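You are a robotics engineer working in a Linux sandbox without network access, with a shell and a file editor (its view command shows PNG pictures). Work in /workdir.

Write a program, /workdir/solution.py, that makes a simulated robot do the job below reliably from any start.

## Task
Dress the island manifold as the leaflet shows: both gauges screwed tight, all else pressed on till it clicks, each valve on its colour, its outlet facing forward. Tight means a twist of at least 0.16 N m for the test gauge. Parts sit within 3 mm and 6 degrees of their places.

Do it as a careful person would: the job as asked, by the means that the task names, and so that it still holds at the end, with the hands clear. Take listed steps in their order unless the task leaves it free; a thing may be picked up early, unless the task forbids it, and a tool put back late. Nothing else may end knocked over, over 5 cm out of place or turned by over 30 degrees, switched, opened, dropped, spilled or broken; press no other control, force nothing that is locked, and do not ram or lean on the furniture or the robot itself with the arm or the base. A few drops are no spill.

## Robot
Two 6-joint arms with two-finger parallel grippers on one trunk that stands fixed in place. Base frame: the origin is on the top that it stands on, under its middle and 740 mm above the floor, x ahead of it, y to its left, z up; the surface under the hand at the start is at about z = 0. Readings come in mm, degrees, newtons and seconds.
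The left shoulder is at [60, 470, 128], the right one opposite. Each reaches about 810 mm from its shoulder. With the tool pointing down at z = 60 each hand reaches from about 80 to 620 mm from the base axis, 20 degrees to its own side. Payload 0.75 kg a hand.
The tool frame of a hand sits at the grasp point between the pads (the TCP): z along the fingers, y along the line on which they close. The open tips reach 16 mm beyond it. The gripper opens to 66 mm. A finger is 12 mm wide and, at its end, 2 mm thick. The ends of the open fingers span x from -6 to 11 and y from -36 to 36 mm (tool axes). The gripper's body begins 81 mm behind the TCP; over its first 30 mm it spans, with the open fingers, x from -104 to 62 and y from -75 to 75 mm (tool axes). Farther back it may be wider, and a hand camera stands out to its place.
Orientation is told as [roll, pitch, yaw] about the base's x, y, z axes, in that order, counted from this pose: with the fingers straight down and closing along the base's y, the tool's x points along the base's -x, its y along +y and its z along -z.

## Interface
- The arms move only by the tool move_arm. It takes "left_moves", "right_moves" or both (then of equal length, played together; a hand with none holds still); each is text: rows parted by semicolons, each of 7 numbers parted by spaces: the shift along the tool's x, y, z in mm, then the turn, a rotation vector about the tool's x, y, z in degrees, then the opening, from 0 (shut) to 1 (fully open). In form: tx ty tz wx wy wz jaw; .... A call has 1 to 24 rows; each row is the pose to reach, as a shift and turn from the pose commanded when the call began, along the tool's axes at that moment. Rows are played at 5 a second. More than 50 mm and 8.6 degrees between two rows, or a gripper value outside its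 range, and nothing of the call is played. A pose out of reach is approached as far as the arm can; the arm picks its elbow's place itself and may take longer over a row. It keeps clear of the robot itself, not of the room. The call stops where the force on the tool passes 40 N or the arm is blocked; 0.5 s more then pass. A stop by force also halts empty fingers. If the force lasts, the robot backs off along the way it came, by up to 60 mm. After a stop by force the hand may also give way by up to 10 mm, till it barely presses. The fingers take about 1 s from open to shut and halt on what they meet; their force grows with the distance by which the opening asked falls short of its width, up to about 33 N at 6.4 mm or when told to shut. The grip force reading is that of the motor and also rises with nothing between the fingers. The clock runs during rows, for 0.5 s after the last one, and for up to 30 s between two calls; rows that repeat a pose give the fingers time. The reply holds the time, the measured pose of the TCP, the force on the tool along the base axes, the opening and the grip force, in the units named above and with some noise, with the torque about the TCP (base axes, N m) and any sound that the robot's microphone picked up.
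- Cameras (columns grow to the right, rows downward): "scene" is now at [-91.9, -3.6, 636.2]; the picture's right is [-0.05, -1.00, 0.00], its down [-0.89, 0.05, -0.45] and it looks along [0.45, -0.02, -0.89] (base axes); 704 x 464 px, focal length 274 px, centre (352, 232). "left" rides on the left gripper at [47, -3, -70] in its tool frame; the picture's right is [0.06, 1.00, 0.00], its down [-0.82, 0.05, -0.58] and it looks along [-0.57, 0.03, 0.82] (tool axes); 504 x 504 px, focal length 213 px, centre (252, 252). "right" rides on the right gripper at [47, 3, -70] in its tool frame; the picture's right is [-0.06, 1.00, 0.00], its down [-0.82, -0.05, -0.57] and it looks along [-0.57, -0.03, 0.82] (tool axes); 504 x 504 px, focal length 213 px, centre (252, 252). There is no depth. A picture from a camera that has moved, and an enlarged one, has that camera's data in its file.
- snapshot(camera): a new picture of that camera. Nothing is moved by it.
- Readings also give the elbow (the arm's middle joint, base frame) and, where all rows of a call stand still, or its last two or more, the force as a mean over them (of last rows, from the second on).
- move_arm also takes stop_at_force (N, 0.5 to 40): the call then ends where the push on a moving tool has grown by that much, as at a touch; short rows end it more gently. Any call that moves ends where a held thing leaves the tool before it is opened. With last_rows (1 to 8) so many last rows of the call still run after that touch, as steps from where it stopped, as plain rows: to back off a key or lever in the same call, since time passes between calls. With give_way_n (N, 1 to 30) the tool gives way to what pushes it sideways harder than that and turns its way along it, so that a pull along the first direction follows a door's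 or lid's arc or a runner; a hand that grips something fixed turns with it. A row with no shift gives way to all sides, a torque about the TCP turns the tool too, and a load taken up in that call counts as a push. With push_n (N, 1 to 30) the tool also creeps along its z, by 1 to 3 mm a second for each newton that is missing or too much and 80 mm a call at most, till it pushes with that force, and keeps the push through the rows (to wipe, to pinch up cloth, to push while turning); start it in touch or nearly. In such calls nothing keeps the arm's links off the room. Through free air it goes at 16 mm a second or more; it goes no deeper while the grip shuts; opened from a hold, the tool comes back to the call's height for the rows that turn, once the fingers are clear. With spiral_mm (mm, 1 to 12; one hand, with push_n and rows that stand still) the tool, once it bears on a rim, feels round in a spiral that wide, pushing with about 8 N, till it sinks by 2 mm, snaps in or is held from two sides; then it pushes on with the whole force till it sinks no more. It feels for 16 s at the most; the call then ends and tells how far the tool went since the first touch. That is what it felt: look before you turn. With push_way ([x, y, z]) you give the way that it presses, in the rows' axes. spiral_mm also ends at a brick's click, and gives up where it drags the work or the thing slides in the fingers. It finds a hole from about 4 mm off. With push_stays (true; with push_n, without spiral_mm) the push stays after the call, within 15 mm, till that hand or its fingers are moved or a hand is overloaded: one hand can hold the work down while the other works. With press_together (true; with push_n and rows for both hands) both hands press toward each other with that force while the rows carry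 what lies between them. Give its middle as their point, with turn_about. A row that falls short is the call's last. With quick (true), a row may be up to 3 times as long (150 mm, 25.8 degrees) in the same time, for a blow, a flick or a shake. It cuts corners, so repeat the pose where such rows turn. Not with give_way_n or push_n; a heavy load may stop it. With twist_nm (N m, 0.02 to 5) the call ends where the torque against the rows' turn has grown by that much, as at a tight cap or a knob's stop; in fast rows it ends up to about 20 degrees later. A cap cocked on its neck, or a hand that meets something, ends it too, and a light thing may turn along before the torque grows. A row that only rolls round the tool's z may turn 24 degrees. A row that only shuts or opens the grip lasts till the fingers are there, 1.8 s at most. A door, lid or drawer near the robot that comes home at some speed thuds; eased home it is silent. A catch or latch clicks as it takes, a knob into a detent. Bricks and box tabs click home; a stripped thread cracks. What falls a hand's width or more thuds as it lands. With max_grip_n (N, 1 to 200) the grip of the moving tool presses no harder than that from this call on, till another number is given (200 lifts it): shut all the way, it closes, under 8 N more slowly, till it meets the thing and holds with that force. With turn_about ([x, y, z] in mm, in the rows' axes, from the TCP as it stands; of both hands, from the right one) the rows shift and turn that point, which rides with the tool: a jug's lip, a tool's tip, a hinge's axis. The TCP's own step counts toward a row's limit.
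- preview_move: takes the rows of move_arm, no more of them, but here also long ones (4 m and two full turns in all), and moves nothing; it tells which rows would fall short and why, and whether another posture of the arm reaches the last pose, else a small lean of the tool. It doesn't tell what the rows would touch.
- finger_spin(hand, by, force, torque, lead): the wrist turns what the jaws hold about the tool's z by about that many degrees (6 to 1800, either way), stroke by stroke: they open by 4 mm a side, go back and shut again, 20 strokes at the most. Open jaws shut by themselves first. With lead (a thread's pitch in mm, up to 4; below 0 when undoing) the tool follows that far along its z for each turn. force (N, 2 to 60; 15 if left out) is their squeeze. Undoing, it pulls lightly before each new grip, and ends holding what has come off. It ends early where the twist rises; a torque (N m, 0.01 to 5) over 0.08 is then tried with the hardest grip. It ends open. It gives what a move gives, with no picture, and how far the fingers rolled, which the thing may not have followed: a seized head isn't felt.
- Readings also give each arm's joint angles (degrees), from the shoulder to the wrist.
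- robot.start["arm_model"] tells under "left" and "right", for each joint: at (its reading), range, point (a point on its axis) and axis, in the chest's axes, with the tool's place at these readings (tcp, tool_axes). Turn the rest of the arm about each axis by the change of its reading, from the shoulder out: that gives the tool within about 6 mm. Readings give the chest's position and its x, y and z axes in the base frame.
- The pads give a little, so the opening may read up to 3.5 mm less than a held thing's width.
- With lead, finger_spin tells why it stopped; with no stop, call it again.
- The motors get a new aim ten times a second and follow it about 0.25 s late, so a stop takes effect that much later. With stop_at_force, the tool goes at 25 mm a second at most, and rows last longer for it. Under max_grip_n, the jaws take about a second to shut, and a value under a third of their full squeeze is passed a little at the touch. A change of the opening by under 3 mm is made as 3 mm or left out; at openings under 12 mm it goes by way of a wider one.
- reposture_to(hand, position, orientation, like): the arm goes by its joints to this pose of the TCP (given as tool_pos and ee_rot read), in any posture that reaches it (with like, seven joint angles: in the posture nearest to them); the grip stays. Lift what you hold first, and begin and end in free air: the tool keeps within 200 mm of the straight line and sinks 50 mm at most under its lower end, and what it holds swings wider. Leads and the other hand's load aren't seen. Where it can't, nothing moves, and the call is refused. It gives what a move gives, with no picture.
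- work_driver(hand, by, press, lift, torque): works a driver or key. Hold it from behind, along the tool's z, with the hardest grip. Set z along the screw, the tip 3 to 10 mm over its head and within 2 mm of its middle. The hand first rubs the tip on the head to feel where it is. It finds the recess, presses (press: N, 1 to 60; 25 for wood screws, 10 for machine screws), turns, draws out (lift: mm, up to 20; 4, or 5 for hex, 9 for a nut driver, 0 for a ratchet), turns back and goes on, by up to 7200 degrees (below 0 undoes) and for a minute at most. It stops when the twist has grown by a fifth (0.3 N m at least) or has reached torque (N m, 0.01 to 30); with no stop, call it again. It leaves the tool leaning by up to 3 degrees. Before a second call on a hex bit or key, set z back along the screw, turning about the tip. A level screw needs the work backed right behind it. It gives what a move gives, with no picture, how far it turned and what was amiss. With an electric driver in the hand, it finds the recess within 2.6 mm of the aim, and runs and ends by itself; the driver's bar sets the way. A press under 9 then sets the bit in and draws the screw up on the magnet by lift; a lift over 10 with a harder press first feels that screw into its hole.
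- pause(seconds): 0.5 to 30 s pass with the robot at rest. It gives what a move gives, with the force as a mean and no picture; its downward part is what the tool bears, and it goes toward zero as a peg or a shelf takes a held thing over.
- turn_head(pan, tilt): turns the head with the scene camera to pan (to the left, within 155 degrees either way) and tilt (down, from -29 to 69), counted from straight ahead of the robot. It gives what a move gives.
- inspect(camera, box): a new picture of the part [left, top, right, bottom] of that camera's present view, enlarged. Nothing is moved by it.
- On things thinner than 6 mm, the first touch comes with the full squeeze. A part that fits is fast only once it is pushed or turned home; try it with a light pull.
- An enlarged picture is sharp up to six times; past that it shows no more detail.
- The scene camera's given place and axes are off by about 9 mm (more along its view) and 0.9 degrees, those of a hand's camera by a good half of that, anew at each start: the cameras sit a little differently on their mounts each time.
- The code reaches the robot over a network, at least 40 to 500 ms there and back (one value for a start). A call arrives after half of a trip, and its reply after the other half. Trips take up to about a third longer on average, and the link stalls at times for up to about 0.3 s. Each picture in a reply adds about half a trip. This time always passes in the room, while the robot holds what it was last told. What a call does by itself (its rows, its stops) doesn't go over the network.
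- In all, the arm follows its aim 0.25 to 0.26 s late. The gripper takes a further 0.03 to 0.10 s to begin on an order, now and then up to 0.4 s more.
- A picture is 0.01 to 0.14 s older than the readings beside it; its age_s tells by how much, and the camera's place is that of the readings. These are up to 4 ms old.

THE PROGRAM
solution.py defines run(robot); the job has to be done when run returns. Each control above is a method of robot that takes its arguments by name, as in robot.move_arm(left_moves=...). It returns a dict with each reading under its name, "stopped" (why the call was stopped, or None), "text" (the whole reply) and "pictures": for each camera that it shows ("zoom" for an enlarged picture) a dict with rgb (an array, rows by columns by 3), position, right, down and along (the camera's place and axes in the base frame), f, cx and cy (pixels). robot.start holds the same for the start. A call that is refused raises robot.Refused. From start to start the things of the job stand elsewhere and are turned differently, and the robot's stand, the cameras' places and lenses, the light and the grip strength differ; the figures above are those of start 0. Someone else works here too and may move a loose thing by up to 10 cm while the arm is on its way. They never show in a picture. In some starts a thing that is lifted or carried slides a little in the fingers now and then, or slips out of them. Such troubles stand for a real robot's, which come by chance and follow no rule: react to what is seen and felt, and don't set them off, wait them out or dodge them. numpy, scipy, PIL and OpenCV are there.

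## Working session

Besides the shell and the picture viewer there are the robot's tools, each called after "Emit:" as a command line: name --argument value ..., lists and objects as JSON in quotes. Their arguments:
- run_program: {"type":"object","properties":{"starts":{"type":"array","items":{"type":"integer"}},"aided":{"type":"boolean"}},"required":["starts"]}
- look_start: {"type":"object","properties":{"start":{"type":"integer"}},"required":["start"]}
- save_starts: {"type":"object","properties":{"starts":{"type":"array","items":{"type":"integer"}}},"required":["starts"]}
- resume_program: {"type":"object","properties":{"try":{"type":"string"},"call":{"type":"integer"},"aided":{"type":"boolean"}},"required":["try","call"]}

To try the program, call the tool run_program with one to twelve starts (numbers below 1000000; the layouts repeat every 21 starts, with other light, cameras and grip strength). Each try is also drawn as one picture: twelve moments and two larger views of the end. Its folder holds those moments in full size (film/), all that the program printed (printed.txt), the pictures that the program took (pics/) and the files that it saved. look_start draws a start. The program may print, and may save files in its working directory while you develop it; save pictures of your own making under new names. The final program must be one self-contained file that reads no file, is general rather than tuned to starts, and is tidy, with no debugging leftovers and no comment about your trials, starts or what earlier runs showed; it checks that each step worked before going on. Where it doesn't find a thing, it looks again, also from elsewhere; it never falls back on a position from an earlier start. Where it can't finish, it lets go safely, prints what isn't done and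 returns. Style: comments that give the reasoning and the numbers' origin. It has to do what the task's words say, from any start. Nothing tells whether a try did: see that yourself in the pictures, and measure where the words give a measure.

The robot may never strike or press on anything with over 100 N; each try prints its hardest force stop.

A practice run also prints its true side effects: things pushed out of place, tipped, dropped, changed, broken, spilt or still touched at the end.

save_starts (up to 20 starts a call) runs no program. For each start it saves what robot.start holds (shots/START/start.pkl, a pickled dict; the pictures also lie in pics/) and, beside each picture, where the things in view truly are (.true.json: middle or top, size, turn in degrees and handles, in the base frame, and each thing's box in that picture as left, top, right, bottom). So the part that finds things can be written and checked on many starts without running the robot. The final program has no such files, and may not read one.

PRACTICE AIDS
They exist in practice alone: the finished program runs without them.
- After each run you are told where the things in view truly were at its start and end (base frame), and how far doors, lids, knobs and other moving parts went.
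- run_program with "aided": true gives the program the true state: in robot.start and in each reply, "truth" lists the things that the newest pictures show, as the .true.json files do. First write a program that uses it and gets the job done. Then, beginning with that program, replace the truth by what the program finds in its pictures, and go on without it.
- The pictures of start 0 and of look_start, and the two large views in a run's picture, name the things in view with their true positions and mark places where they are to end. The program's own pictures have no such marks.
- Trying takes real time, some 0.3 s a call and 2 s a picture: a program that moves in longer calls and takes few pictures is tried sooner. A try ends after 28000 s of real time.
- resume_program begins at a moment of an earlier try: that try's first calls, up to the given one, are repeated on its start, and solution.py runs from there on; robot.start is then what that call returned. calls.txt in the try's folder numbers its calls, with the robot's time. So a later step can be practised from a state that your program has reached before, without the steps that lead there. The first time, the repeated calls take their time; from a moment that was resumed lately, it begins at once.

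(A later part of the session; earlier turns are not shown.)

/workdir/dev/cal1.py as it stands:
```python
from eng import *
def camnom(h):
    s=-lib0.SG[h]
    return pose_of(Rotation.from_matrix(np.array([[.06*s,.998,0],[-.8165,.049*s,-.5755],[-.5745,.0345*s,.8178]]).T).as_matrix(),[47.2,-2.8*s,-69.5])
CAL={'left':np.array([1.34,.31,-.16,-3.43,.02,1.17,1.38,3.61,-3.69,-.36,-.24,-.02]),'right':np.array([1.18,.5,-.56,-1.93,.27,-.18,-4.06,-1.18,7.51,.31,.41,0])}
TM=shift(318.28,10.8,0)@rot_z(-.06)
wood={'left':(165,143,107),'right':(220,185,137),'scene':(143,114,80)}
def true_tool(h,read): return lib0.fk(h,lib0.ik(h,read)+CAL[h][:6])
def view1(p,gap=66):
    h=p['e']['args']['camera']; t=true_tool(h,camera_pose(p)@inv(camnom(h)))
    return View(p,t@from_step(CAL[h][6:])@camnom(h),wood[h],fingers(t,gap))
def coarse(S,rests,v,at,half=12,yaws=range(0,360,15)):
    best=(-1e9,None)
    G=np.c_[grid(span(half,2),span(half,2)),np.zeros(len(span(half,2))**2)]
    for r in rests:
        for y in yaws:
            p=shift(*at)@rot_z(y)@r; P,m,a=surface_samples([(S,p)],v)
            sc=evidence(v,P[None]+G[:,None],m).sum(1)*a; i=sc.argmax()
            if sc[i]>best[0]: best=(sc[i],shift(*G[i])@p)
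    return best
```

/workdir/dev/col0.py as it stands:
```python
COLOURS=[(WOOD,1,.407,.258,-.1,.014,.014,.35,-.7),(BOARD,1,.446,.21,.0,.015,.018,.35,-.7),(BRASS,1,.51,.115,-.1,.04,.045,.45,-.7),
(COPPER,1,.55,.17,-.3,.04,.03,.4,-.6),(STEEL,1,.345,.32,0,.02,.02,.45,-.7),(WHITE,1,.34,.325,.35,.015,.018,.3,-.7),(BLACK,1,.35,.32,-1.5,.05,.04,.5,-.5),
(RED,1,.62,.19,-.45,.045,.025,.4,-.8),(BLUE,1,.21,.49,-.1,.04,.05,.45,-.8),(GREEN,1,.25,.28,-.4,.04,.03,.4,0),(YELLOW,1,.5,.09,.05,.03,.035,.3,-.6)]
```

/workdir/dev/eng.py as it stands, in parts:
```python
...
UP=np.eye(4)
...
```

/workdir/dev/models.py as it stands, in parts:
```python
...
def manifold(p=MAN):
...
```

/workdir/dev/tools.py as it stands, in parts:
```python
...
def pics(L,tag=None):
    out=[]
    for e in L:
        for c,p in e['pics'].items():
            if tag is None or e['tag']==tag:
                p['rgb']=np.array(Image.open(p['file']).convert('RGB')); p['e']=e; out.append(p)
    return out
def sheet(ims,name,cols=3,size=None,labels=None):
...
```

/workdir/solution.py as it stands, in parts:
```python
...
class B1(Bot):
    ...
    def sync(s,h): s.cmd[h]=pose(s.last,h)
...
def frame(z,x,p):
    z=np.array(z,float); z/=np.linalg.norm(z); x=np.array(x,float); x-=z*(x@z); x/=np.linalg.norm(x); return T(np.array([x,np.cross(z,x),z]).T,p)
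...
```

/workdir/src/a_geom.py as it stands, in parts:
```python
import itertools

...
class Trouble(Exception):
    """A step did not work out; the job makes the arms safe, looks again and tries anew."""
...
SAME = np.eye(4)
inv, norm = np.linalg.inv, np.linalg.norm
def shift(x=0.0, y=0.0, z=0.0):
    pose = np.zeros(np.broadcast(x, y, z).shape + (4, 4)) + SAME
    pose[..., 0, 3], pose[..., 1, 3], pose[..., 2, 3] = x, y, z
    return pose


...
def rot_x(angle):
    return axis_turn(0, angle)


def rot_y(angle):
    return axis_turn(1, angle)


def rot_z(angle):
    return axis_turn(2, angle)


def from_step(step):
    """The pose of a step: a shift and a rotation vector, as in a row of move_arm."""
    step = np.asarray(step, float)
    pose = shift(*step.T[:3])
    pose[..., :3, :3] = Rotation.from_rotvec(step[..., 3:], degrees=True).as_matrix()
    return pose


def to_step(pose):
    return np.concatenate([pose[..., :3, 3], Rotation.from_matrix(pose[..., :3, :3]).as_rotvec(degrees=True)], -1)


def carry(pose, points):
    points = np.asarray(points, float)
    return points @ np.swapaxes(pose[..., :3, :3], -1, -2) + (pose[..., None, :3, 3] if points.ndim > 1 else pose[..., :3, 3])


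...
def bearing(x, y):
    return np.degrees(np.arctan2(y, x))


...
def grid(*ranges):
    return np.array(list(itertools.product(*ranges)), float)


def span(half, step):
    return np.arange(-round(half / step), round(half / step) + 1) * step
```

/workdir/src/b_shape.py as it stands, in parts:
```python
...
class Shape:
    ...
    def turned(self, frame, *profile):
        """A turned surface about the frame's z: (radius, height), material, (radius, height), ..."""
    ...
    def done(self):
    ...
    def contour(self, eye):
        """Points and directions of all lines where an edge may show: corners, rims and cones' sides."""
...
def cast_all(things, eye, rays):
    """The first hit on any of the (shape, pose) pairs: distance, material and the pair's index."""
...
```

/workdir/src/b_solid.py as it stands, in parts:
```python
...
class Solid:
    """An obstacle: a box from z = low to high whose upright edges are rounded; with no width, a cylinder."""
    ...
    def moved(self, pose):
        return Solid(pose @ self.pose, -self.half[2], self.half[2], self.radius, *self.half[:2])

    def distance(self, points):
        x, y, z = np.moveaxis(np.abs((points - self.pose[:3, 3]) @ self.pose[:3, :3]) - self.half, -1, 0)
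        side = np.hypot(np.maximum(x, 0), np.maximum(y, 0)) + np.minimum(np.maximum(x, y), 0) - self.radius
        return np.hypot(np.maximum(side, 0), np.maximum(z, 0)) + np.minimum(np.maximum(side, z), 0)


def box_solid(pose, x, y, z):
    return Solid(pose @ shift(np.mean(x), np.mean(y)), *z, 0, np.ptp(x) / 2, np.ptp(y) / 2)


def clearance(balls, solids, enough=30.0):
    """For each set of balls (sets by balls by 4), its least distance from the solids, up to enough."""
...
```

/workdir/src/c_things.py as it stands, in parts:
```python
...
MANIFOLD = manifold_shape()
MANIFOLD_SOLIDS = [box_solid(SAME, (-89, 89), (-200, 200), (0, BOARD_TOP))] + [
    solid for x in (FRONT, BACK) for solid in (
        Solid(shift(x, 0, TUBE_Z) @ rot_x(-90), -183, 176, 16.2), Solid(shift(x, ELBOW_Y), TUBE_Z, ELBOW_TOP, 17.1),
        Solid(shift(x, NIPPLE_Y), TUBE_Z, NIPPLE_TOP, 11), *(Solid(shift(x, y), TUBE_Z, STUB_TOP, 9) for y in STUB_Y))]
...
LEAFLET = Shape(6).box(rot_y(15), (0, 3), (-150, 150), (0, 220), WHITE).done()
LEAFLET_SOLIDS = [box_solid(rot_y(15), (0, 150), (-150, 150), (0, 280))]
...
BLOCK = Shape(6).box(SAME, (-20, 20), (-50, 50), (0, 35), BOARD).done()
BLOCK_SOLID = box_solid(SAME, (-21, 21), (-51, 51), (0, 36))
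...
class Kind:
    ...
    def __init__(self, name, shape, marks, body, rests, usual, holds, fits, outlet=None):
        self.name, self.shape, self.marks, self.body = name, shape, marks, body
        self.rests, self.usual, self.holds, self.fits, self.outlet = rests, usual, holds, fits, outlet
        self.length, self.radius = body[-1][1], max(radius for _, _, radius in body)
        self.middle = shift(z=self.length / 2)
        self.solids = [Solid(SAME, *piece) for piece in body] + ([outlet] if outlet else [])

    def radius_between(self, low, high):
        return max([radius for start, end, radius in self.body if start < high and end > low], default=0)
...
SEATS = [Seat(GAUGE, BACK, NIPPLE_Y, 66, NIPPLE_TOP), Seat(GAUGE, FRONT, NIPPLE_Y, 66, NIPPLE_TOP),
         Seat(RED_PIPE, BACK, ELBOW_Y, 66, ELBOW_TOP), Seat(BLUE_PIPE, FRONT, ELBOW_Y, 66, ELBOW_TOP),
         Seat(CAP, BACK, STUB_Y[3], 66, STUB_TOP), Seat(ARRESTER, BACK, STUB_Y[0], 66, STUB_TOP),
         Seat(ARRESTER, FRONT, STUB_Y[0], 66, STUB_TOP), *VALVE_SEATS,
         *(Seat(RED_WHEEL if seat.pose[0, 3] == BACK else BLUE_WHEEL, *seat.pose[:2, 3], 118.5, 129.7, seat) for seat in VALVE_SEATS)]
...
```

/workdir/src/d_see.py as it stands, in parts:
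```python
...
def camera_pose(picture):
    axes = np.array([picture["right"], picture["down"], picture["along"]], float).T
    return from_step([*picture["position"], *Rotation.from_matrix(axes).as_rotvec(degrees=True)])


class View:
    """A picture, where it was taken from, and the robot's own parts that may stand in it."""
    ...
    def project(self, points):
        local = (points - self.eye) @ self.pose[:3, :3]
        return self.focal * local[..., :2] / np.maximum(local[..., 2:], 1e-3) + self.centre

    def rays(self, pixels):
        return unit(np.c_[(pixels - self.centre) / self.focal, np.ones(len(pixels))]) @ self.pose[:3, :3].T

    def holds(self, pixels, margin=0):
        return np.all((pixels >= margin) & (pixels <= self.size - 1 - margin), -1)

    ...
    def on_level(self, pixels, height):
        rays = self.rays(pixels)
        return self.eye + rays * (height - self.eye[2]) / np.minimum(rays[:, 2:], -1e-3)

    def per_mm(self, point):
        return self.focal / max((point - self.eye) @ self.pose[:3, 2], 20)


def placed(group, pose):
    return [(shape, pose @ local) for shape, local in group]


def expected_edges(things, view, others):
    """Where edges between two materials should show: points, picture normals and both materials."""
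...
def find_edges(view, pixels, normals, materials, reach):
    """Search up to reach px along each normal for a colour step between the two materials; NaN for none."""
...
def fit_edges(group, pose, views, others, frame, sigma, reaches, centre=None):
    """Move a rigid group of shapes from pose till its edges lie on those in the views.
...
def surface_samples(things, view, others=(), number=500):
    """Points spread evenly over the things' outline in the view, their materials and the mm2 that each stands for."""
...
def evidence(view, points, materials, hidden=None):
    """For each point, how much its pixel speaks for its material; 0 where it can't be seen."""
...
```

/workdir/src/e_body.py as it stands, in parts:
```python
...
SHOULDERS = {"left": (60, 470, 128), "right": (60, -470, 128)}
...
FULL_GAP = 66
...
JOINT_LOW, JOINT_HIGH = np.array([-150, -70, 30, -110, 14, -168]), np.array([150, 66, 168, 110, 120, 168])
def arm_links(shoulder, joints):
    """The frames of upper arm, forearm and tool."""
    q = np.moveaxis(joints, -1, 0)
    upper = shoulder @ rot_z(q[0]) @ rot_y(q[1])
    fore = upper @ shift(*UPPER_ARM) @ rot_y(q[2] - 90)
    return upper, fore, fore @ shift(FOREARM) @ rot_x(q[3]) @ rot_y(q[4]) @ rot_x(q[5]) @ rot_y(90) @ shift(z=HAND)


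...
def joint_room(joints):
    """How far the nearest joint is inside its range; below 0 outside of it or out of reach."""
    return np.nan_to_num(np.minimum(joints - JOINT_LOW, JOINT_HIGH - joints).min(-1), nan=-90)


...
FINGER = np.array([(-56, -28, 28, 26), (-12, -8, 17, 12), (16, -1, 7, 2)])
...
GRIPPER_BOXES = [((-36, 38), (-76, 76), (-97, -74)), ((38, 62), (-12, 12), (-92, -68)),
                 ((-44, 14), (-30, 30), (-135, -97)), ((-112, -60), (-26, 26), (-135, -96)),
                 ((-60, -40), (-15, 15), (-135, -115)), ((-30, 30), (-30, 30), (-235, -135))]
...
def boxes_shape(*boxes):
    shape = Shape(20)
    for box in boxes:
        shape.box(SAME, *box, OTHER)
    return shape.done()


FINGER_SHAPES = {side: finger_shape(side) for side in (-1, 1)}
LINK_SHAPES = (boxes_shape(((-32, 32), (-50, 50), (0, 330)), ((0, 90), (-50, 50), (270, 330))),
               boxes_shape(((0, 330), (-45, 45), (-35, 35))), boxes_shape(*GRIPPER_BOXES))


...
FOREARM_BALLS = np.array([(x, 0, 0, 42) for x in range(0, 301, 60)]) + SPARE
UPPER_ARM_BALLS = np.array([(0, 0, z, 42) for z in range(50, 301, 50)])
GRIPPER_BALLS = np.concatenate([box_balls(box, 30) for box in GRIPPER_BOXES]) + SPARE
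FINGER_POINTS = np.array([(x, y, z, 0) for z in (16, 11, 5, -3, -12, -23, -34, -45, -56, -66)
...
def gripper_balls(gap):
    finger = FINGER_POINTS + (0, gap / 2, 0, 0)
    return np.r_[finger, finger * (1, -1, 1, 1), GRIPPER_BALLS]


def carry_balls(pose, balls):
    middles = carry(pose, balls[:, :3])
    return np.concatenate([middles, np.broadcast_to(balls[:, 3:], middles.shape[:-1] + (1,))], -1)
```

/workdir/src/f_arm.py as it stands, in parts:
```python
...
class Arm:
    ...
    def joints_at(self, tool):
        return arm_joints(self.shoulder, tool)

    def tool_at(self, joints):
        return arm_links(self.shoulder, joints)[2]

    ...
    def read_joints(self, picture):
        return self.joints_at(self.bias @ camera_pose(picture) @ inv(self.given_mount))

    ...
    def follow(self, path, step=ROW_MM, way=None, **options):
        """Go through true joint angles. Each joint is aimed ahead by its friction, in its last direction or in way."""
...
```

```bash
cd /workdir; python3 - <<'E'
s=open('/workdir/src/e_body.py').read()
s=s.replace('''    return np.nan_to_num(np.minimum(joints - JOINT_LOW, JOINT_HIGH - joints).min(-1), nan=-90)
''','''    room = np.minimum(joints - JOINT_LOW, JOINT_HIGH - joints)
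    # Rolled inward, the second camera would meet the forearm 20 degrees before the wrist's stop.
    fold = JOINT_HIGH[4] - joints[..., 4] + 20 * np.minimum(np.cos(np.radians(joints[..., 5])), 0)
    return np.nan_to_num(np.minimum(room.min(-1), fold), nan=-90)
''')
s=s.replace('''UPPER_ARM_BALLS = np.array([(0, 0, z, 42) for z in range(50, 301, 50)])
''','')
s=s.replace('''LINK_SHAPES = (boxes_shape(((-32, 32), (-50, 50), (0, 330)), ((0, 90), (-50, 50), (270, 330))),
               boxes_shape(((0, 330), (-45, 45), (-35, 35))), boxes_shape(*GRIPPER_BOXES))
''','''LINK_BOXES = ([((-32, 32), (-50, 50), (0, 330)), ((0, 90), (-50, 50), (270, 330))], [((0, 330), (-45, 45), (-35, 35))], GRIPPER_BOXES)
LINK_SHAPES = [boxes_shape(*boxes) for boxes in LINK_BOXES]
# What stands still on the bench: each arm's plate, turret and motor box, and the camera's mast on its foot.
MAST = rot_y(-12)
STAND_SOLIDS = [Solid(shift(z=-100), 0, 100, 2000), Solid(SAME, 0, 40, 46), Solid(MAST, 0, 700, 25)] + [
    solid for x, y, _ in SHOULDERS.values() for solid in (
        Solid(shift(x, y), 0, 22, 104), Solid(shift(x, y), 0, 175, 68), box_solid(shift(x, y), (-200, 0), (-55, 55), (0, 70)))]
STAND = Shape(20).turned(SAME, (47, 0), OTHER, (47, 12), OTHER, (0, 12)).turned(MAST, (25, 0), OTHER, (25, 500))
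for x, y, _ in SHOULDERS.values():
    STAND.turned(shift(x, y), (104, 0), OTHER, (104, 22), OTHER, (68, 22), OTHER, (68, 175), OTHER, (0, 175))
STAND.done()
''')
s+='''

def finger_things(tool, gap):
    return [(shape, tool @ shift(y=side * gap / 2)) for side, shape in FINGER_SHAPES.items()]


def gripper_solids(tool, gap):
    """The gripper as an obstacle to the other hand; each finger is a stair of boxes."""
    solids = [box_solid(tool, *box) for box in GRIPPER_BOXES]
    for back, front in itertools.pairwise((-76, -40, -26, -12, 2, 16)):
        x0, x1, thick = (np.interp(back, FINGER[:, 0], FINGER[:, i]) for i in (1, 2, 3))
        solids += [box_solid(tool, (x0, x1), side * (gap / 2 + np.array([0, thick])), (back, front)) for side in (-1, 1)]
    return solids
'''
open('/workdir/src/e_body.py','w').write(s)
E
cat > src/g_world.py <<'E'
# --------------------------------------------------------------------------------------------------
# The world: what is known to be where, pictures of it, and ways through it.
# --------------------------------------------------------------------------------------------------

TRAVEL_ROOM = 16                                            # mm kept from everything on the way
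MM_PER_DEGREE = np.array([10, 10, 8, 3.5, 3.5, 2])          # the most that a joint's turn moves the hand


def pointing_down(x, y, z, yaw=0.0):
    """A tool pose with the fingers straight down; at yaw 0 its camera looks along the base's x."""
    return shift(x, y, z) @ rot_z(yaw) @ rot_y(180)


class Part:
    """A loose or fitted part. While a hand holds it, grip is its pose in that hand's tool frame."""

    def __init__(self, kind, pose):
        self.kind, self.pose = kind, pose
        self.seat = self.hand = self.grip = None
        self.failed = []                                    # tool poses with which taking it went wrong

    @property
    def place(self):
        return (self.pose @ self.kind.middle)[:3, 3]


class World:
    def __init__(self, robot):
        self.robot = robot
        self.arms = [Arm(robot, name) for name in SHOULDERS]
        self.manifold = self.leaflet = self.block = None
        self.parts, self.wood, self.scene_fix = [], {}, SAME

    def other(self, arm):
        return self.arms[arm is self.arms[0]]

    def load(self, arm):
        return next((part for part in self.parts if part.hand is arm), None)

    def things(self, *without):
        """Shapes and poses of all that is known to stand on the bench."""
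        fixed = zip((MANIFOLD, LEAFLET, BLOCK), (self.manifold, self.leaflet, self.block))
        loose = [(part.kind.shape, part.pose) for part in self.parts if not part.hand and part not in without]
        return [thing for thing in fixed if thing[1] is not None] + loose

    def solids(self, *without):
        fixed = zip((MANIFOLD_SOLIDS, LEAFLET_SOLIDS, [BLOCK_SOLID]), (self.manifold, self.leaflet, self.block))
        loose = [(part.kind.solids, part.pose) for part in self.parts if not part.hand and part not in without]
        return STAND_SOLIDS + [solid.moved(pose) for solids, pose in [*fixed, *loose] if pose is not None for solid in solids]

    def arm_solids(self, arm):
        upper, fore, tool = arm_links(arm.shoulder, arm.joints)
        solids = [box_solid(link, *box) for link, boxes in zip((upper, fore), LINK_BOXES) for box in boxes]
        load = self.load(arm)
        return solids + gripper_solids(tool, arm.gap) + ([solid.moved(tool @ load.grip) for solid in load.kind.solids] if load else [])

    # Pictures

    def screens(self, looking=None):
        things = [(STAND, SAME)]
        for arm in self.arms:
            if arm is not looking:
                links = arm_links(arm.shoulder, arm.joints)
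                things += [*zip(LINK_SHAPES, links), *finger_things(links[2], arm.gap)]
        return things

    def view(self, camera, picture, pose, screens):
        if camera not in self.wood:
            # The bench top is each camera's grey card: it fills most of the first picture.
            plain = View(picture, pose, np.ones(3))
            pixels = plain.project(grid(range(120, 560, 10), range(-560, 570, 10), [0]))
            column, row = pixels[plain.holds(pixels)].astype(int).T
            self.wood[camera] = np.median(picture["rgb"][row, column], 0)
        return View(picture, pose, self.wood[camera], screens)

    def look(self, arm):
        """The view from a hand; its joints and tool are those at the moment of the picture."""
        picture = self.robot.snapshot(camera=arm.name)["pictures"][arm.name]
        read = arm.read_joints(picture)
        tool = arm.tool_at(read + arm.offsets)
        view = self.view(arm.name, picture, tool @ arm.mount, self.screens(arm) + finger_things(tool, arm.gap))
        view.arm, view.read, view.tool = arm, read, tool
        return view

    def look_scene(self, point=None, half=(0, 0)):
        """The view from the head, whole or enlarged to so many mm to each side of a point and above and below it."""
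        if point is None:
            picture = self.robot.snapshot(camera="scene")["pictures"]["scene"]
        else:
            whole = self.overview
            reach = np.minimum(np.multiply(half, whole.per_mm(point)), whole.size / 2 - 1)
            middle = np.clip(whole.project(point), reach, whole.size - reach)
            box = np.r_[middle - reach, middle + reach].astype(int).tolist()
            picture = self.robot.inspect(camera="scene", box=box)["pictures"]["zoom"]
        view = self.view("scene", picture, self.scene_fix @ camera_pose(picture), self.screens())
        if point is None:
            self.overview = view
        return view

    # Ways

    def room(self, arm, joints, solids, gap, extra=np.zeros((0, 4))):
        """The clearance of forearm and hand, with extra balls in the tool frame, at each set of joint angles."""
        room, reached = np.full(len(joints), -99.0), joint_room(joints) > -5
        _, fore, tool = arm_links(arm.shoulder, joints[reached])
        balls = np.concatenate([carry_balls(fore, FOREARM_BALLS), carry_balls(tool, np.r_[gripper_balls(gap), extra])], 1)
        room[reached] = clearance(balls, solids)
        return room

    def route(self, arm, goal):
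        """The shortest free way to goal that is straight in joint angles, with up to two corners; None if there is none."""
        start, load = arm.joints, self.load(arm)
        solids = self.solids() + self.arm_solids(self.other(arm))
        gap, extra = (arm.gap, carry_balls(load.grip, load.kind.balls)) if load else (arm.jaw * FULL_GAP, np.zeros((0, 4)))
        ends = np.array([start, goal])
        end_room, end_places = self.room(arm, ends, solids, gap, extra), arm.tool_at(ends)[:, :3, 3]
        # Corners: the ends lifted, and points between them with the arm leant back, which lifts the hand and draws it in.
        lifted = arm.joints_at(shift(z=[[40], [90], [150]]) @ arm.tool_at(ends)).reshape(-1, 6)
        leant = [start + share * (goal - start) + (0, -lean, fold * lean, 0, (1 - fold) * lean / 2, 0)
                 for share in (0, 0.5, 1) for lean in (8, 18, 32) for fold in (0, 0.9)]
        corners = np.r_[lifted, leant, [self.parking(arm)]]
        nodes = np.r_[ends, corners[self.room(arm, corners, solids, gap, extra) > TRAVEL_ROOM]]
        length = norm((nodes[:, None] - nodes) * MM_PER_DEGREE, axis=2)

        @functools.cache
        def free(a, b):
            joints = np.linspace(nodes[a], nodes[b], int(length[a, b] / 15) + 2)
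            away = norm(arm.tool_at(joints)[:, None, :3, 3] - end_places, axis=2)
            # An end may be closer to things than the way should be; then the room has to grow from there.
            needed = np.minimum(TRAVEL_ROOM, np.min(end_room - 2 + 0.15 * away, 1))
            return np.all(self.room(arm, joints, solids, gap, extra) >= needed)

        ways = [(0, *via, 1) for count in range(3) for via in itertools.permutations(range(2, len(nodes)), count)]
        for way in sorted(ways, key=lambda way: sum(length[leg] + 40 for leg in itertools.pairwise(way))):
            if all(free(*leg) for leg in itertools.pairwise(way)):
                return nodes[list(way[1:])]
        return None

    def travel(self, arm, goal):
        """Take the arm to these joint angles, if need be after getting the other arm out of the way."""
        if joint_room(goal) < -5:
            raise Trouble("a pose is out of reach")
        other = self.other(arm)
        if not self.parked(other) and not self.load(other):
            if self.room(arm, goal[None], self.arm_solids(other), FULL_GAP)[0] < 30 or self.route(arm, goal) is None:
                if not self.parked(arm, goal):
                    self.park(other)
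        corners = self.route(arm, goal)
        if corners is None:
            raise Trouble(f"the {arm.name} arm finds no free way")
        arm.sync()
        for corner in corners:                              # a call each: the arm trails its rows and would cut the corners
            if not arm.follow(corner):
                raise Trouble(f"the {arm.name} arm was stopped: {arm.stopped}")

    def parking(self, arm):
        """Beside the bench's working area and above all on it, out of the head's sight of it."""
        return arm.joints_at(pointing_down(270, 500 * arm.side, 280))

    def parked(self, arm, joints=None):
        return np.abs((arm.joints if joints is None else joints) - self.parking(arm)).max() < 8

    def park(self, arm):
        if not self.parked(arm):
            self.travel(arm, self.parking(arm))
E
cat > src/h_measure.py <<'E'
# --------------------------------------------------------------------------------------------------
# Measuring the manifold, and by it the errors of the arms and the cameras.
# --------------------------------------------------------------------------------------------------


def search_bench(shape, view, others, around, reach, turn, step):
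    """The pose on the bench within reach mm and turn degrees of around at which the picture speaks most for the shape."""
    points, materials, _ = surface_samples([(shape, around)], view, (), 2500)
    telling = np.flatnonzero(materials != BOARD)
    telling = telling[::len(telling) // 250 + 1]
    local, materials = carry(inv(around), points[telling]), materials[telling]
    shifts, hidden = grid(span(reach, step), span(reach, step), [0])[:, None], view.hidden(others)
    best = []
    for yaw in span(turn, step / 3):
        votes = evidence(view, carry(around @ rot_z(yaw), local) + shifts, materials, hidden).mean(1)
        best.append((votes.max(), shift(*shifts[votes.argmax(), 0]) @ around @ rot_z(yaw)))
    return max(best, key=lambda found: found[0])


def search_turn(shape, pose, view, turn):
    """The same for a camera that may be turned by up to so many degrees."""
    points, materials, _ = surface_samples([(shape, pose)], view, view.screens, 6000)
    telling = (materials != BOARD) & view.holds(view.project(points), -60)
    turns = view.pose @ from_step(grid([0], [0], [0], *[span(turn, 1.75)] * 3)) @ inv(view.pose)
    return turns[evidence(view, carry(turns, points[telling]), materials[telling]).sum(1).argmax()] @ pose


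def fit_manifold(world, view, pose, reaches, sigma=(15, 15, 15, 5, 5, 5)):
    """The manifold's pose as this view has it."""
    fitted = [(part.kind.shape, inv(world.manifold) @ part.pose) for part in world.parts if part.seat]
    load = [(part.kind.shape, part.hand.tool @ part.grip) for part in world.parts if part.hand]
    return fit_edges([(MANIFOLD, SAME)], pose, [view], placed(fitted, pose) + load, pose @ shift(z=50), sigma, reaches)


def find_manifold(world):
    """Roughly, from the head: its place is known to a centimetre only."""
    whole = world.look_scene()
    share, pose = search_bench(MANIFOLD, whole, [], shift(330, 0), 200, 32, 10)
    share, pose = search_bench(MANIFOLD, whole, [], pose, 12, 4, 3)
    close = world.look_scene(carry(pose, (0, 0, 40)), (250, 140))
    fit = fit_edges([(MANIFOLD, SAME)], pose, [close], [], pose, (15, 15, 8, 1, 1, 4), (8, 4, 2, 1.5))
    if fit.share < 0.4:
        raise Trouble("the manifold is not in sight")
    return close, fit.pose


def find_leaflet(world):
    whole = world.look_scene()
    others = [(MANIFOLD, world.manifold)]
    _, pose = search_bench(LEAFLET, whole, others, world.manifold @ shift(220), 150, 24, 10)
    return fit_edges([(LEAFLET, SAME)], pose, [whole], others, pose, (20, 20, 0.1, 0.1, 0.1, 8), (20, 10, 6, 4)).pose


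def flat(pose):
    return shift(*pose[:2, 3]) @ rot_z(bearing(*pose[:2, 0]))


def looking_at(arm, target, distance, yaw, tilt=0.0, roll=0.0):
    """Tool poses whose camera has target in the middle of its picture; at yaw 0 it looks away from the shoulder."""
    x, y, z = np.moveaxis(np.asarray(target, float), -1, 0)
    outward = bearing(x - arm.shoulder[0, 3], y - arm.shoulder[1, 3])
    return (shift(x, y, z) @ rot_z(outward + yaw) @ rot_y(-tilt) @ rot_x(roll) @ rot_y(180)
            @ shift(*np.moveaxis(-np.multiply.outer(distance, arm.mount[:3, 2]) - arm.mount[:3, 3], -1, 0)))


def stations(world, arm, count):
    """Joint angles from which the hand sees the manifold, spread as widely as can be over all joints."""
    x, y, distance, yaw, tilt, roll = grid((-40, 60), (-20, 60, 140), (230, 290), range(-150, 151, 30), (-24, -8, 10), (-18, 0, 18)).T
    target = carry(world.manifold, np.c_[x, y * arm.side, 50 + 0 * x])
    tools = looking_at(arm, target, distance, yaw, tilt, roll)
    joints = arm.joints_at(tools)
    # The arm is not measured yet and may be 25 mm from where it reads.
    joints = joints[(joint_room(joints) > 6) & (tools[:, 2, 3] > 160) & (tools[:, 2, 2] < -0.85)]
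    joints = joints[world.room(arm, joints, world.solids(), FULL_GAP) >= 30]
    spread = joints / joints.std(0)
    chosen = [norm(spread - spread.mean(0), axis=1).argmin()]
    while len(chosen) < count:
        chosen.append(norm(spread[:, None] - spread[chosen], axis=2).min(1).argmax())
    return sorted(joints[chosen], key=lambda station: station[5])


def adjust(world, sightings):
    """Solve for the manifold's place, the joints' offsets and the cameras' mounts; returns each sighting's misfit."""
    # What to expect of them, from the robot's description: the manifold, then joints and mount of each arm.
    sigma = np.r_[30, 30, 5, [1.5, 1.5, 1.5, 2.5, 2.5, 2.5, 4, 4, 4, 0.4, 0.4, 0.4] * 2]
    first = world.manifold

    def misfits(values):
        world.manifold = first @ shift(*values[:2]) @ rot_z(values[2])
        for arm, own in zip(world.arms, values[3:].reshape(2, 12)):
            arm.offsets, arm.mount = own[:6], arm.given_mount @ from_step(own[6:])
        poses = [inv(world.manifold) @ view.arm.tool_at(view.read + view.arm.offsets) @ view.arm.mount @ seen for view, seen in sightings]
        # Flexing that offsets can't express leaves about 0.7 mm and 0.25 degrees.
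        return to_step(shift(z=-50) @ np.array(poses) @ shift(z=50)) / (0.7, 0.7, 0.7, 0.25, 0.25, 0.25)

    solved = least_squares(lambda scaled: np.r_[misfits(scaled * sigma).ravel(), scaled], np.zeros(27), loss="soft_l1", f_scale=2)
    return np.sqrt(np.mean(misfits(solved.x * sigma) ** 2, 1))


def register(world, view, seen):
    """Correct a view's pose, given where it has the manifold."""
    fix = world.manifold @ inv(seen)
    view.pose = fix @ view.pose
    view.screens = [(shape, pose if shape is STAND else fix @ pose) for shape, pose in view.screens]


def calibrate(world):
    """Returns the hands' views, which also show what lies close to the manifold."""
    close, seen = find_manifold(world)
    world.manifold = flat(seen)
    world.leaflet = find_leaflet(world)
    sightings = []
    for arm in world.arms:
        good = 0
        for station in stations(world, arm, 7):
            world.travel(arm, station)
            view = world.look(arm)
            fit = fit_manifold(world, view, search_turn(MANIFOLD, world.manifold, view, 7), (12, 6, 3, 1.5))
            if fit.share > 0.45 and fit.count > 150:
                sightings.append((view, inv(view.pose) @ fit.pose))
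                adjust(world, sightings)
                good += 1
        world.park(arm)
        if good < 4:
            raise Trouble(f"the {arm.name} hand doesn't see the manifold well")
    world.scene_fix = world.manifold @ inv(seen) @ world.scene_fix
    world.leaflet = find_leaflet(world)
    for view, seen in sightings:
        register(world, view, view.pose @ seen)
    return [view for view, _ in sightings]
E
python3 - <<'E'
s=open('/workdir/src/d_see.py').read()
s=s.replace('''    def per_mm(self, point):''','''    def hidden(self, things):
        """A mask of the pixels that the things or the robot cover, cast for every fourth one."""
        columns, rows = np.meshgrid(*(np.arange(2, size + 2, 4) for size in self.size))
        depth, _, _ = cast_all(things + self.screens, self.eye, self.rays(np.c_[columns.ravel(), rows.ravel()] - 0.5))
        covered = np.isfinite(depth).reshape(rows.shape)
        return covered.repeat(4, 0).repeat(4, 1)[:self.size[1], :self.size[0]]

    def per_mm(self, point):''')
open('/workdir/src/d_see.py','w').write(s)
s=open('/workdir/src/a_geom.py').read()
s=s.replace('import itertools','import functools\nimport itertools')
open('/workdir/src/a_geom.py','w').write(s)
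s=open('/workdir/src/c_things.py').read()
s=s.replace('''        self.solids = [Solid(SAME, *piece) for piece in body] + ([outlet] if outlet else [])
''','''        self.solids = [Solid(SAME, *piece) for piece in body] + ([outlet] if outlet else [])
        self.balls = np.concatenate([solid.balls() for solid in self.solids])
''')
open('/workdir/src/c_things.py','w').write(s)
s=open('/workdir/src/b_solid.py').read()
s=s.replace('''    def distance(self, points):''','''    def balls(self):
        """Small balls that line a cylinder's skin."""
        around, along = grid(range(0, 360, 45), np.linspace(-1, 1, int(self.half[2] / 10) + 2)).T
        skin = self.pose @ rot_z(around) @ shift(self.radius - 1, 0, along * (self.half[2] - 1))
        return np.c_[skin[:, :3, 3], np.full(len(skin), 1.5)]

    def distance(self, points):''')
open('/workdir/src/b_solid.py','w').write(s)
E
cp dev/col0.py src/c_colours.py
cat > dev/rec.py <<'E'


# ---- dev recorder
import pickle, time, traceback
LOG=[]; TRACE=[]
class Rec:
    def __init__(s,r): s.r=r; s.start=r.start; s.Refused=r.Refused; s.n=0; s.t=r.start['time']; s.np=0
    def __getattr__(s,name):
        def f(**k):
            r=getattr(s.r,name)(**k); s.n+=1; s.t=r.get('time',s.t)
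            e={a:b for a,b in r.items() if a!='pictures'}
            e['pics']={c:{a:b for a,b in p.items() if a!='rgb'} for c,p in r.get('pictures',{}).items()}
            s.np+=len(e['pics'])
            e.update(n=s.n,name=name,args=k,tag=''); LOG.append(e); return r
        return f
REC=None
def trace(tag,**k): TRACE.append(dict(tag=tag,n=REC.n,t=REC.t,cpu=time.process_time(),**k))
def state(w):
    nm=lambda a:a.name if a else None
    return dict(arms={a.name:{k:v for k,v in a.__dict__.items() if k!='robot'} for a in w.arms},
        world={k:v for k,v in w.__dict__.items() if k in('manifold','leaflet','block','wood','scene_fix')},
        parts=[dict(kind=p.kind.name,pose=p.pose,seat=SEATS.index(p.seat) if p.seat else None,hand=nm(p.hand),grip=p.grip) for p in w.parts])
_view=World.view
def _v(self,camera,picture,pose,screens):
    v=_view(self,camera,picture,pose,screens); v.n=REC.n; trace('view',camera=camera,pose=pose,state=pickle.loads(pickle.dumps(state(self)))); return v
World.view=_v
_run=run
def run(robot):
    global REC
    REC=Rec(robot); t0=time.time()
    try: _run(REC)
    except Exception: print(traceback.format_exc()[-900:])
    finally:
        pickle.dump(LOG,open('log.pkl','wb')); pickle.dump(TRACE,open('trace.pkl','wb'))
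        pickle.dump({k:(v if k!='pictures' else {c:{a:b for a,b in p.items() if a!='rgb'} for c,p in v.items()}) for k,v in robot.start.items()},open('start.pkl','wb'))
        print('calls',REC.n,'pics',REC.np,'sim %.0f'%REC.t,'cpu %.0f'%time.process_time(),'real %.0f'%(time.time()-t0))
E
cat > dev/build.py <<'E'
import sys,glob,os
def source(): return '\n\n\n'.join(open(f).read().strip('\n') for f in sorted(glob.glob('/workdir/src/*.py')))+'\n'
if __name__=='__main__':
    s=source()
    for f in sys.argv[1:]: s+='\n\n'+open('/workdir/dev/'+f).read()
    compile(s,'solution.py','exec'); open('/workdir/solution.py','w').write(s); print(len(s.split('\n')),'lines')
E
cat > dev/x_survey.py <<'E'
def run(robot):
    w=World(robot)
    for a in w.arms: w.park(a)
    for a in w.arms: w.look(a)
    global fit_manifold
    f0=fit_manifold
    def f1(*a,**k):
        f=f0(*a,**k); trace('man',pose=f.pose,share=f.share,count=f.count); print('%.2f/%d'%(f.share,f.count),end=' '); return f
    fit_manifold=f1
    views=calibrate(w)
    print(); print(to_step(w.manifold).round(1),to_step(w.leaflet).round(1))
    for a in w.arms: print(a.offsets.round(1),to_step(inv(a.given_mount)@a.mount).round(1))
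    w.look_scene()
    for x in (170,440):
        for y in (380,0,-380): w.look_scene(np.array([x,y,0.]),(240,160))
    for a in w.arms:
        for tgt,yaw in (((430,380*a.side,0),0),((60,120*a.side,0),0)):
            w.travel(a,a.joints_at(looking_at(a,tgt,290,yaw,-15))); w.look(a)
        w.park(a)
    trace('end',state=state(w))
E
cd dev; python3 build.py x_survey.py rec.py; cd ..; export OMP_NUM_THREADS=1 OPENBLAS_NUM_THREADS=1; python3 - <<'E'
import time,pickle,sys
t=time.time()
exec(open('/workdir/solution.py').read().split('# ---- dev recorder')[0])
print('load',time.time()-t)
np.set_printoptions(suppress=True,precision=1,linewidth=170)
class R:
    def __init__(s,k): s.start=pickle.load(open(f'/workdir/shots/{k}/start.pkl','rb'))
    def snapshot(s,camera): return s.start
    def inspect(s,camera,box): return {'pictures':{'zoom':s.start['pictures']['scene']}}
for k in range(0,20,2):
    w=World(R(k)); t=time.time()
    try:
        c,seen=find_manifold(w)
    except Trouble as e: print(k,e); continue
    w.manifold=flat(seen); w.leaflet=find_leaflet(w)
    st=stations(w,w.arms[0],7)
    print(k,to_step(seen),to_step(inv(w.manifold)@w.leaflet)[[0,1,5]],w.wood,'%.1f'%(time.time()-t),[len(w.route(a,w.parking(a))) for a in w.arms])
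print(np.array(st)); print(w.arms[0].tool_at(np.array(st))[:,:3,3]); print(w.parking(w.arms[0]))
E
```

```text
1266 lines
load 2.1366870403289795
0 [316.9   7.5  15.3   0.2  -0.6  -0.5] [351.7 128.6 -20. ] {'scene': array([137., 104.,  73.])} 1.7 [1, 1]
2 [308.1   5.1   3.3  -0.3   0.3  -0.3] [301.9 118.3 -17.8] {'scene': array([131., 109.,  86.])} 1.6 [1, 1]
4 [327.3  15.5  -2.5   0.1  -0.2  -0.1] [331.  -86.1  21.3] {'scene': array([137., 107.,  73.])} 1.6 [1, 1]
6 [333.3  10.4  -5.2  -0.4  -0.5  -0. ] [373.8 114.4 -27.7] {'scene': array([136., 115.,  86.])} 1.9 [1, 1]
8 [319.   18.8   3.2   0.8  -0.1  -0.6] [ 331.5 -113.3   20.6] {'scene': array([123., 106.,  79.])} 2.6 [1, 1]
10 [252.6 -34.6  -6.1   0.    0.6   0.5] [372.7  67.8  17.3] {'scene': array([153., 122.,  91.])} 2.2 [1, 1]
12 [322.3  11.5 -17.9  -1.3   0.1   0.8] [279.4  51.2  -4.8] {'scene': array([150., 121.,  84.])} 1.9 [1, 1]
14 [314.   56.7   0.7  -0.2   0.1  -0.1] [ 351.6 -111.6    9. ] {'scene': array([137., 113.,  87.])} 2.4 [1, 1]
16 [322.3 -31.    0.5   0.5  -0.2   0.3] [303.8  89.9  -9.9] {'scene': array([130.,  98.,  68.])} 1.8 [1, 1]
18 [320.6   6.6  -4.1  -0.5  -0.3   0.4] [397.3 134.3 -14. ] {'scene': array([143., 112.,  76.])} 2.0 [1, 1]
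[[ -39.5   41.2   40.1  -29.3   92.9 -137.2]
 [ -46.4   -0.4  103.1  -13.    49.9 -119. ]
 [ -81.6  -23.1  123.     9.3   61.5  -87.3]
 [ -85.6   35.6   47.9   12.3  113.3  -82.6]
 [ -59.3   12.7   83.1    4.2   90.9   31.9]
 [ -30.5  -25.8  126.    -9.2   61.1   86.8]
 [ -19.3   26.7   63.   -20.4   88.3  144.7]]
[[426.3  41.1 185.7]
 [341.3 125.3 188.8]
 [131.3 180.1 188.3]
 [134.1  10.9 183.6]
 [276.4 134.1 178.9]
 [289.7 302.3 183.6]
 [504.7 240.8 183.6]]
[  8.1 -26.9 105.9  -0.  101.    8.1]
```

```bash
cd /workdir; export OMP_NUM_THREADS=1 OPENBLAS_NUM_THREADS=1; cat > dev/eng2.py <<'E'
import sys,time,pickle,glob,json,os
sys.path.insert(0,'/workdir/dev')
import build
exec(compile(build.source(),'/workdir/dev/_src.py','exec')); open('/workdir/dev/_src.py','w').write(build.source())
from tools import *
np.set_printoptions(suppress=True,precision=2,linewidth=170)
class Shot:
    def __init__(s,k): s.start=pickle.load(open(f'/workdir/shots/{k}/start.pkl','rb'))
    def snapshot(s,camera): return s.start
    def inspect(s,camera,box): return {'pictures':{'zoom':s.start['pictures']['scene']}}
def show(view,k=1):
    im=np.clip(view.colour*150,0,255).astype(np.uint8)
    return cv2.resize(im,None,fx=k,fy=k,interpolation=cv2.INTER_CUBIC)
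def overlay(view,things,others=[],k=2,reach=3,im=None):
    im=show(view,k) if im is None else im
    P,n,m=expected_edges(things,view,others)
    if len(P):
        u=view.project(P); o=find_edges(view,u,n,m,reach)
        for a,b in zip(u,o): cv2.circle(im,tuple(((a+.5)*k*16-8).astype(int).tolist()),14,(0,255,0) if abs(b)<1.3 else ((255,0,255) if np.isfinite(b) else (0,255,255)),-1,cv2.LINE_AA,4)
    return im
def wire(im,view,things,k=1,col=(0,255,255)):
    for s,p in things:
        P=carry(p,s.contour(carry(inv(p),view.eye))[0]); P=P[(P-view.eye)@view.pose[:3,2]>10]
        for a in view.project(P):
            if np.abs(a).max()<3000: cv2.circle(im,tuple(((a+.5)*k).astype(int).tolist()),1,col,-1)
    return im
E
cd dev; python3 - <<'E'
from eng2 import *
for k,px in ((3,[(272,87),(468,90),(281,217),(453,219)]),(7,[(235,57),(409,53),(250,172),(399,172)])):
    w=World(Shot(k)); c,seen=find_manifold(w); w.manifold=flat(seen); register(w,c,seen)
    px=np.array(px,float); foot=c.on_level(px[2:],0); print(foot,norm(foot[0]-foot[1]))
    r=c.rays(px[:2])
    f=least_squares(lambda v:np.r_[[c.project(carry(shift(v[0],v[1])@rot_z(v[2])@rot_y(v[3]),[(0,v[4],v[5]),(0,-v[4],v[5]),(0,v[4],0),(0,-v[4],0)]))-px]].ravel(),[550,0,0,15,150,220]); print(f.x,f.fun)
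ims=[]
for p in pics(load(5))[:24]:
    if p['f']<250: ims.append(p['rgb'])
sheet(ims,'a',6,300)
E
```

```text
[[ 443.92  165.27    0.  ]
 [ 426.14 -267.13    0.  ]] 432.76412166749805
[435.07 -50.21  -2.66  33.9  216.43 299.76] [ 0.2   0.72  0.17 -0.71 -0.23 -0.36 -0.2   0.35]
[[ 507.58  286.09    0.  ]
 [ 491.96 -164.3     0.  ]] 450.6581657064933
[499.66  57.57  -1.75  38.72 226.4  303.83] [-0.6  -1.65 -1.23  1.65  0.69  0.24  1.43 -0.24]
```

View /workdir/pics/a.png

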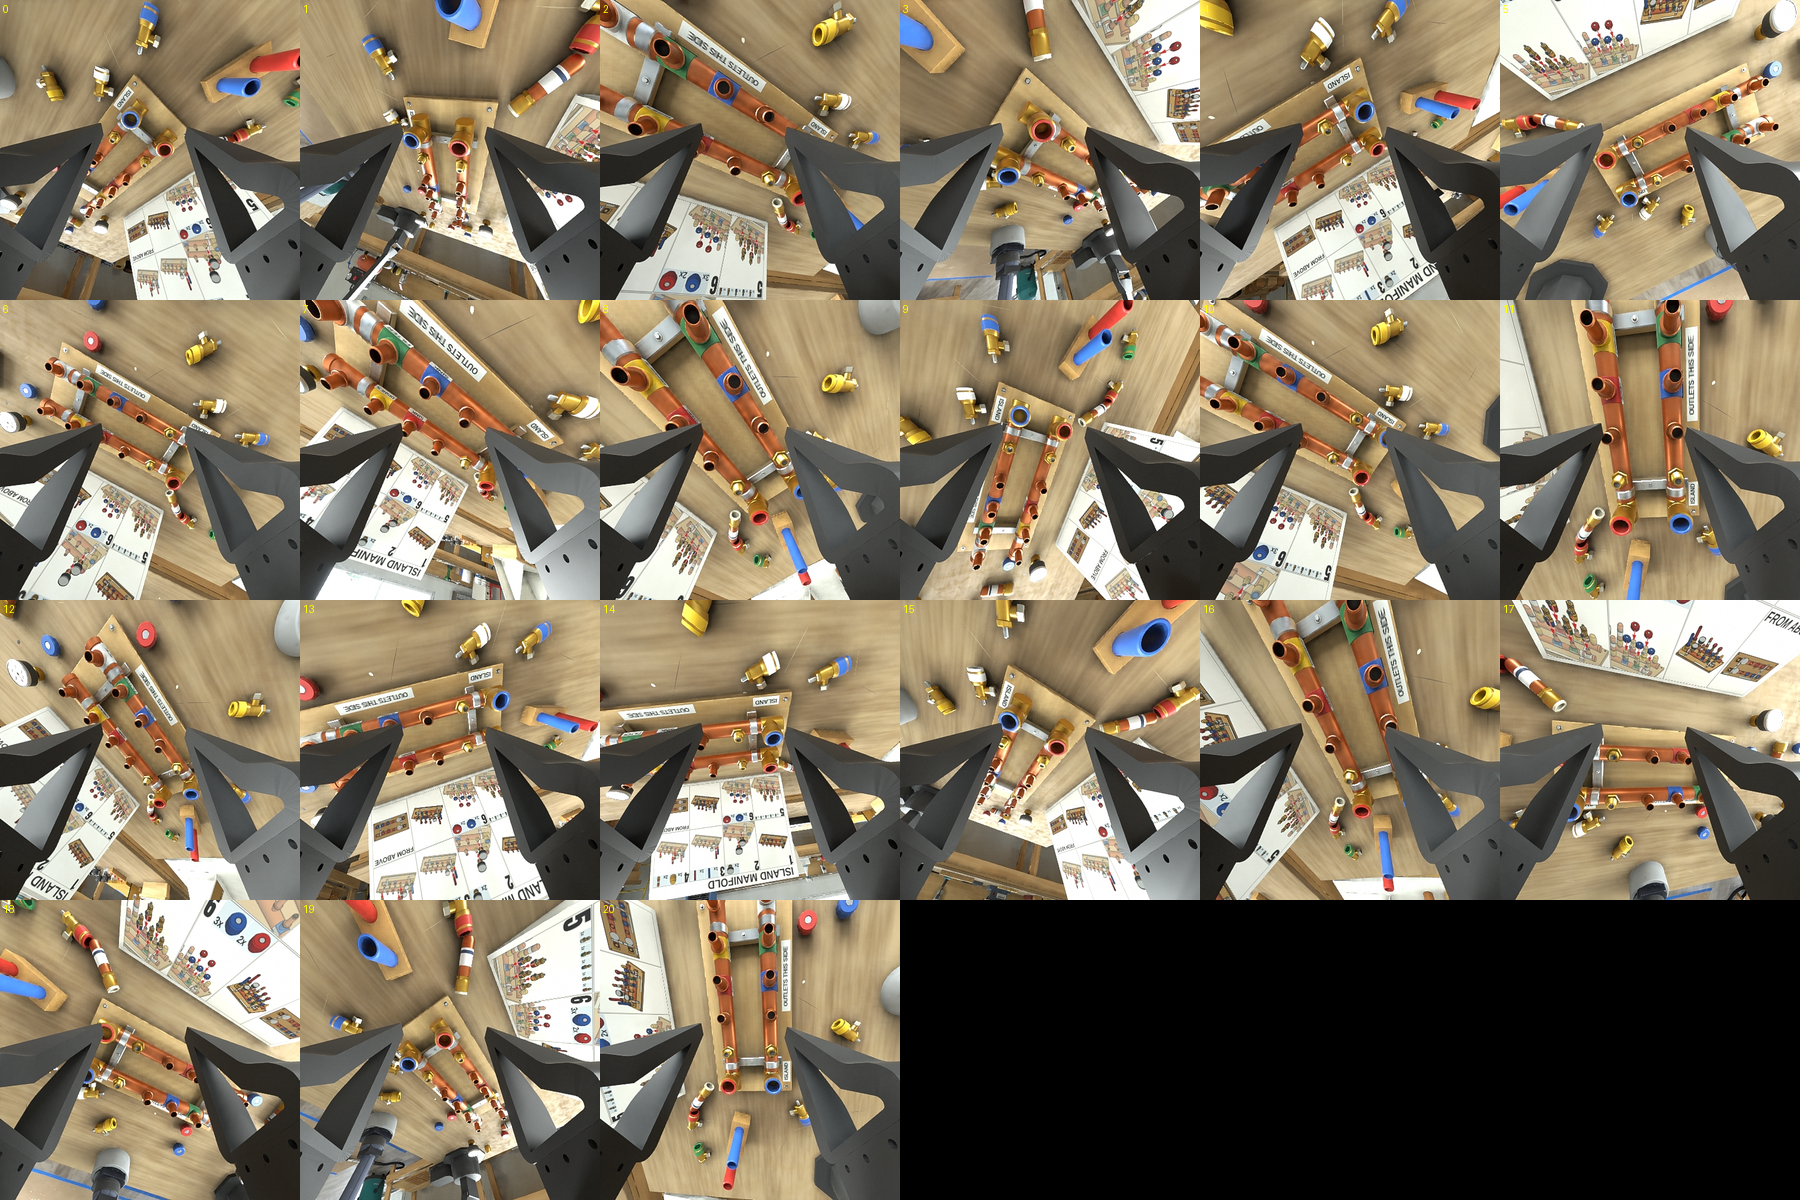

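```bash
cd /workdir/dev; export OMP_NUM_THREADS=1 OPENBLAS_NUM_THREADS=1; python3 - <<'E'
from cal1 import *
V=[view1(p) for p in pics(load(5)) if p['f']<250]
S0=manifold()
import pickle
sc=pickle.load(open('../shots/1/start.pkl','rb'))['pictures']['scene']
v=View(sc,camera_pose(sc),wood['scene']); f=fit_edges([(S0,UP)],TM,[v],[],TM,(15,15,15,1,1,1),(8,4,2)); v.pose=TM@inv(f.pose)@v.pose; V.append(v)
def mk(x): return Shape(6).box(rot_y(x[3]),(0,1),(-x[4],x[4]),(0,x[5]),WHITE).done(), shift(x[0],x[1],x[6])@rot_z(x[2])
x=np.array([515,12,-1,35,215,305,0.])
for reach in (25,15,10,6,4,3):
    S,P=mk(x); data=[]
    for v in V:
        pts,n,m=expected_edges([(S,P)],v,[(S0,TM)])
        if len(pts)<3: continue
        u=v.project(pts); o=find_edges(v,u,n,m,reach); k=np.isfinite(o)
        loc=carry(inv(P@rot_y(x[3])),pts[k])/[1,x[4],x[5]]
        data.append((v,loc,n[k],np.sum(u*n,1)[k]+o[k]))
    def res(y): 
        return np.concatenate([np.sum(v.project(carry(shift(y[0],y[1],y[6])@rot_z(y[2])@rot_y(y[3]),loc*[1,y[4],y[5]]))*n,1)-t for v,loc,n,t in data])
    r=least_squares(res,x,loss='cauchy',f_scale=reach/4); x=r.x; print(x,np.median(np.abs(r.fun)),len(r.fun))
S,P=mk(x)
sheet([overlay(V[i],[(S,P)],[(S0,TM)],1) for i in (7,13,14,17,18,-1)],'a',3,504)
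E
```

```text
[506.53  13.48  -0.81  29.99 211.9  303.26   2.7 ] 0.45454878442876634 6764
[506.44  13.29  -0.81  29.66 211.3  302.39   2.87] 0.4090699495737198 6361
[506.29  13.23  -0.81  29.63 210.99 301.99   3.09] 0.3808984807280069 6285
[506.15  13.19  -0.81  29.61 210.7  301.63   3.28] 0.35440349520534653 6211
[506.09  13.19  -0.81  29.61 210.56 301.55   3.37] 0.3377046239913284 6157
[506.04  13.2   -0.82  29.61 210.48 301.5    3.43] 0.3306802191401914 6131
```

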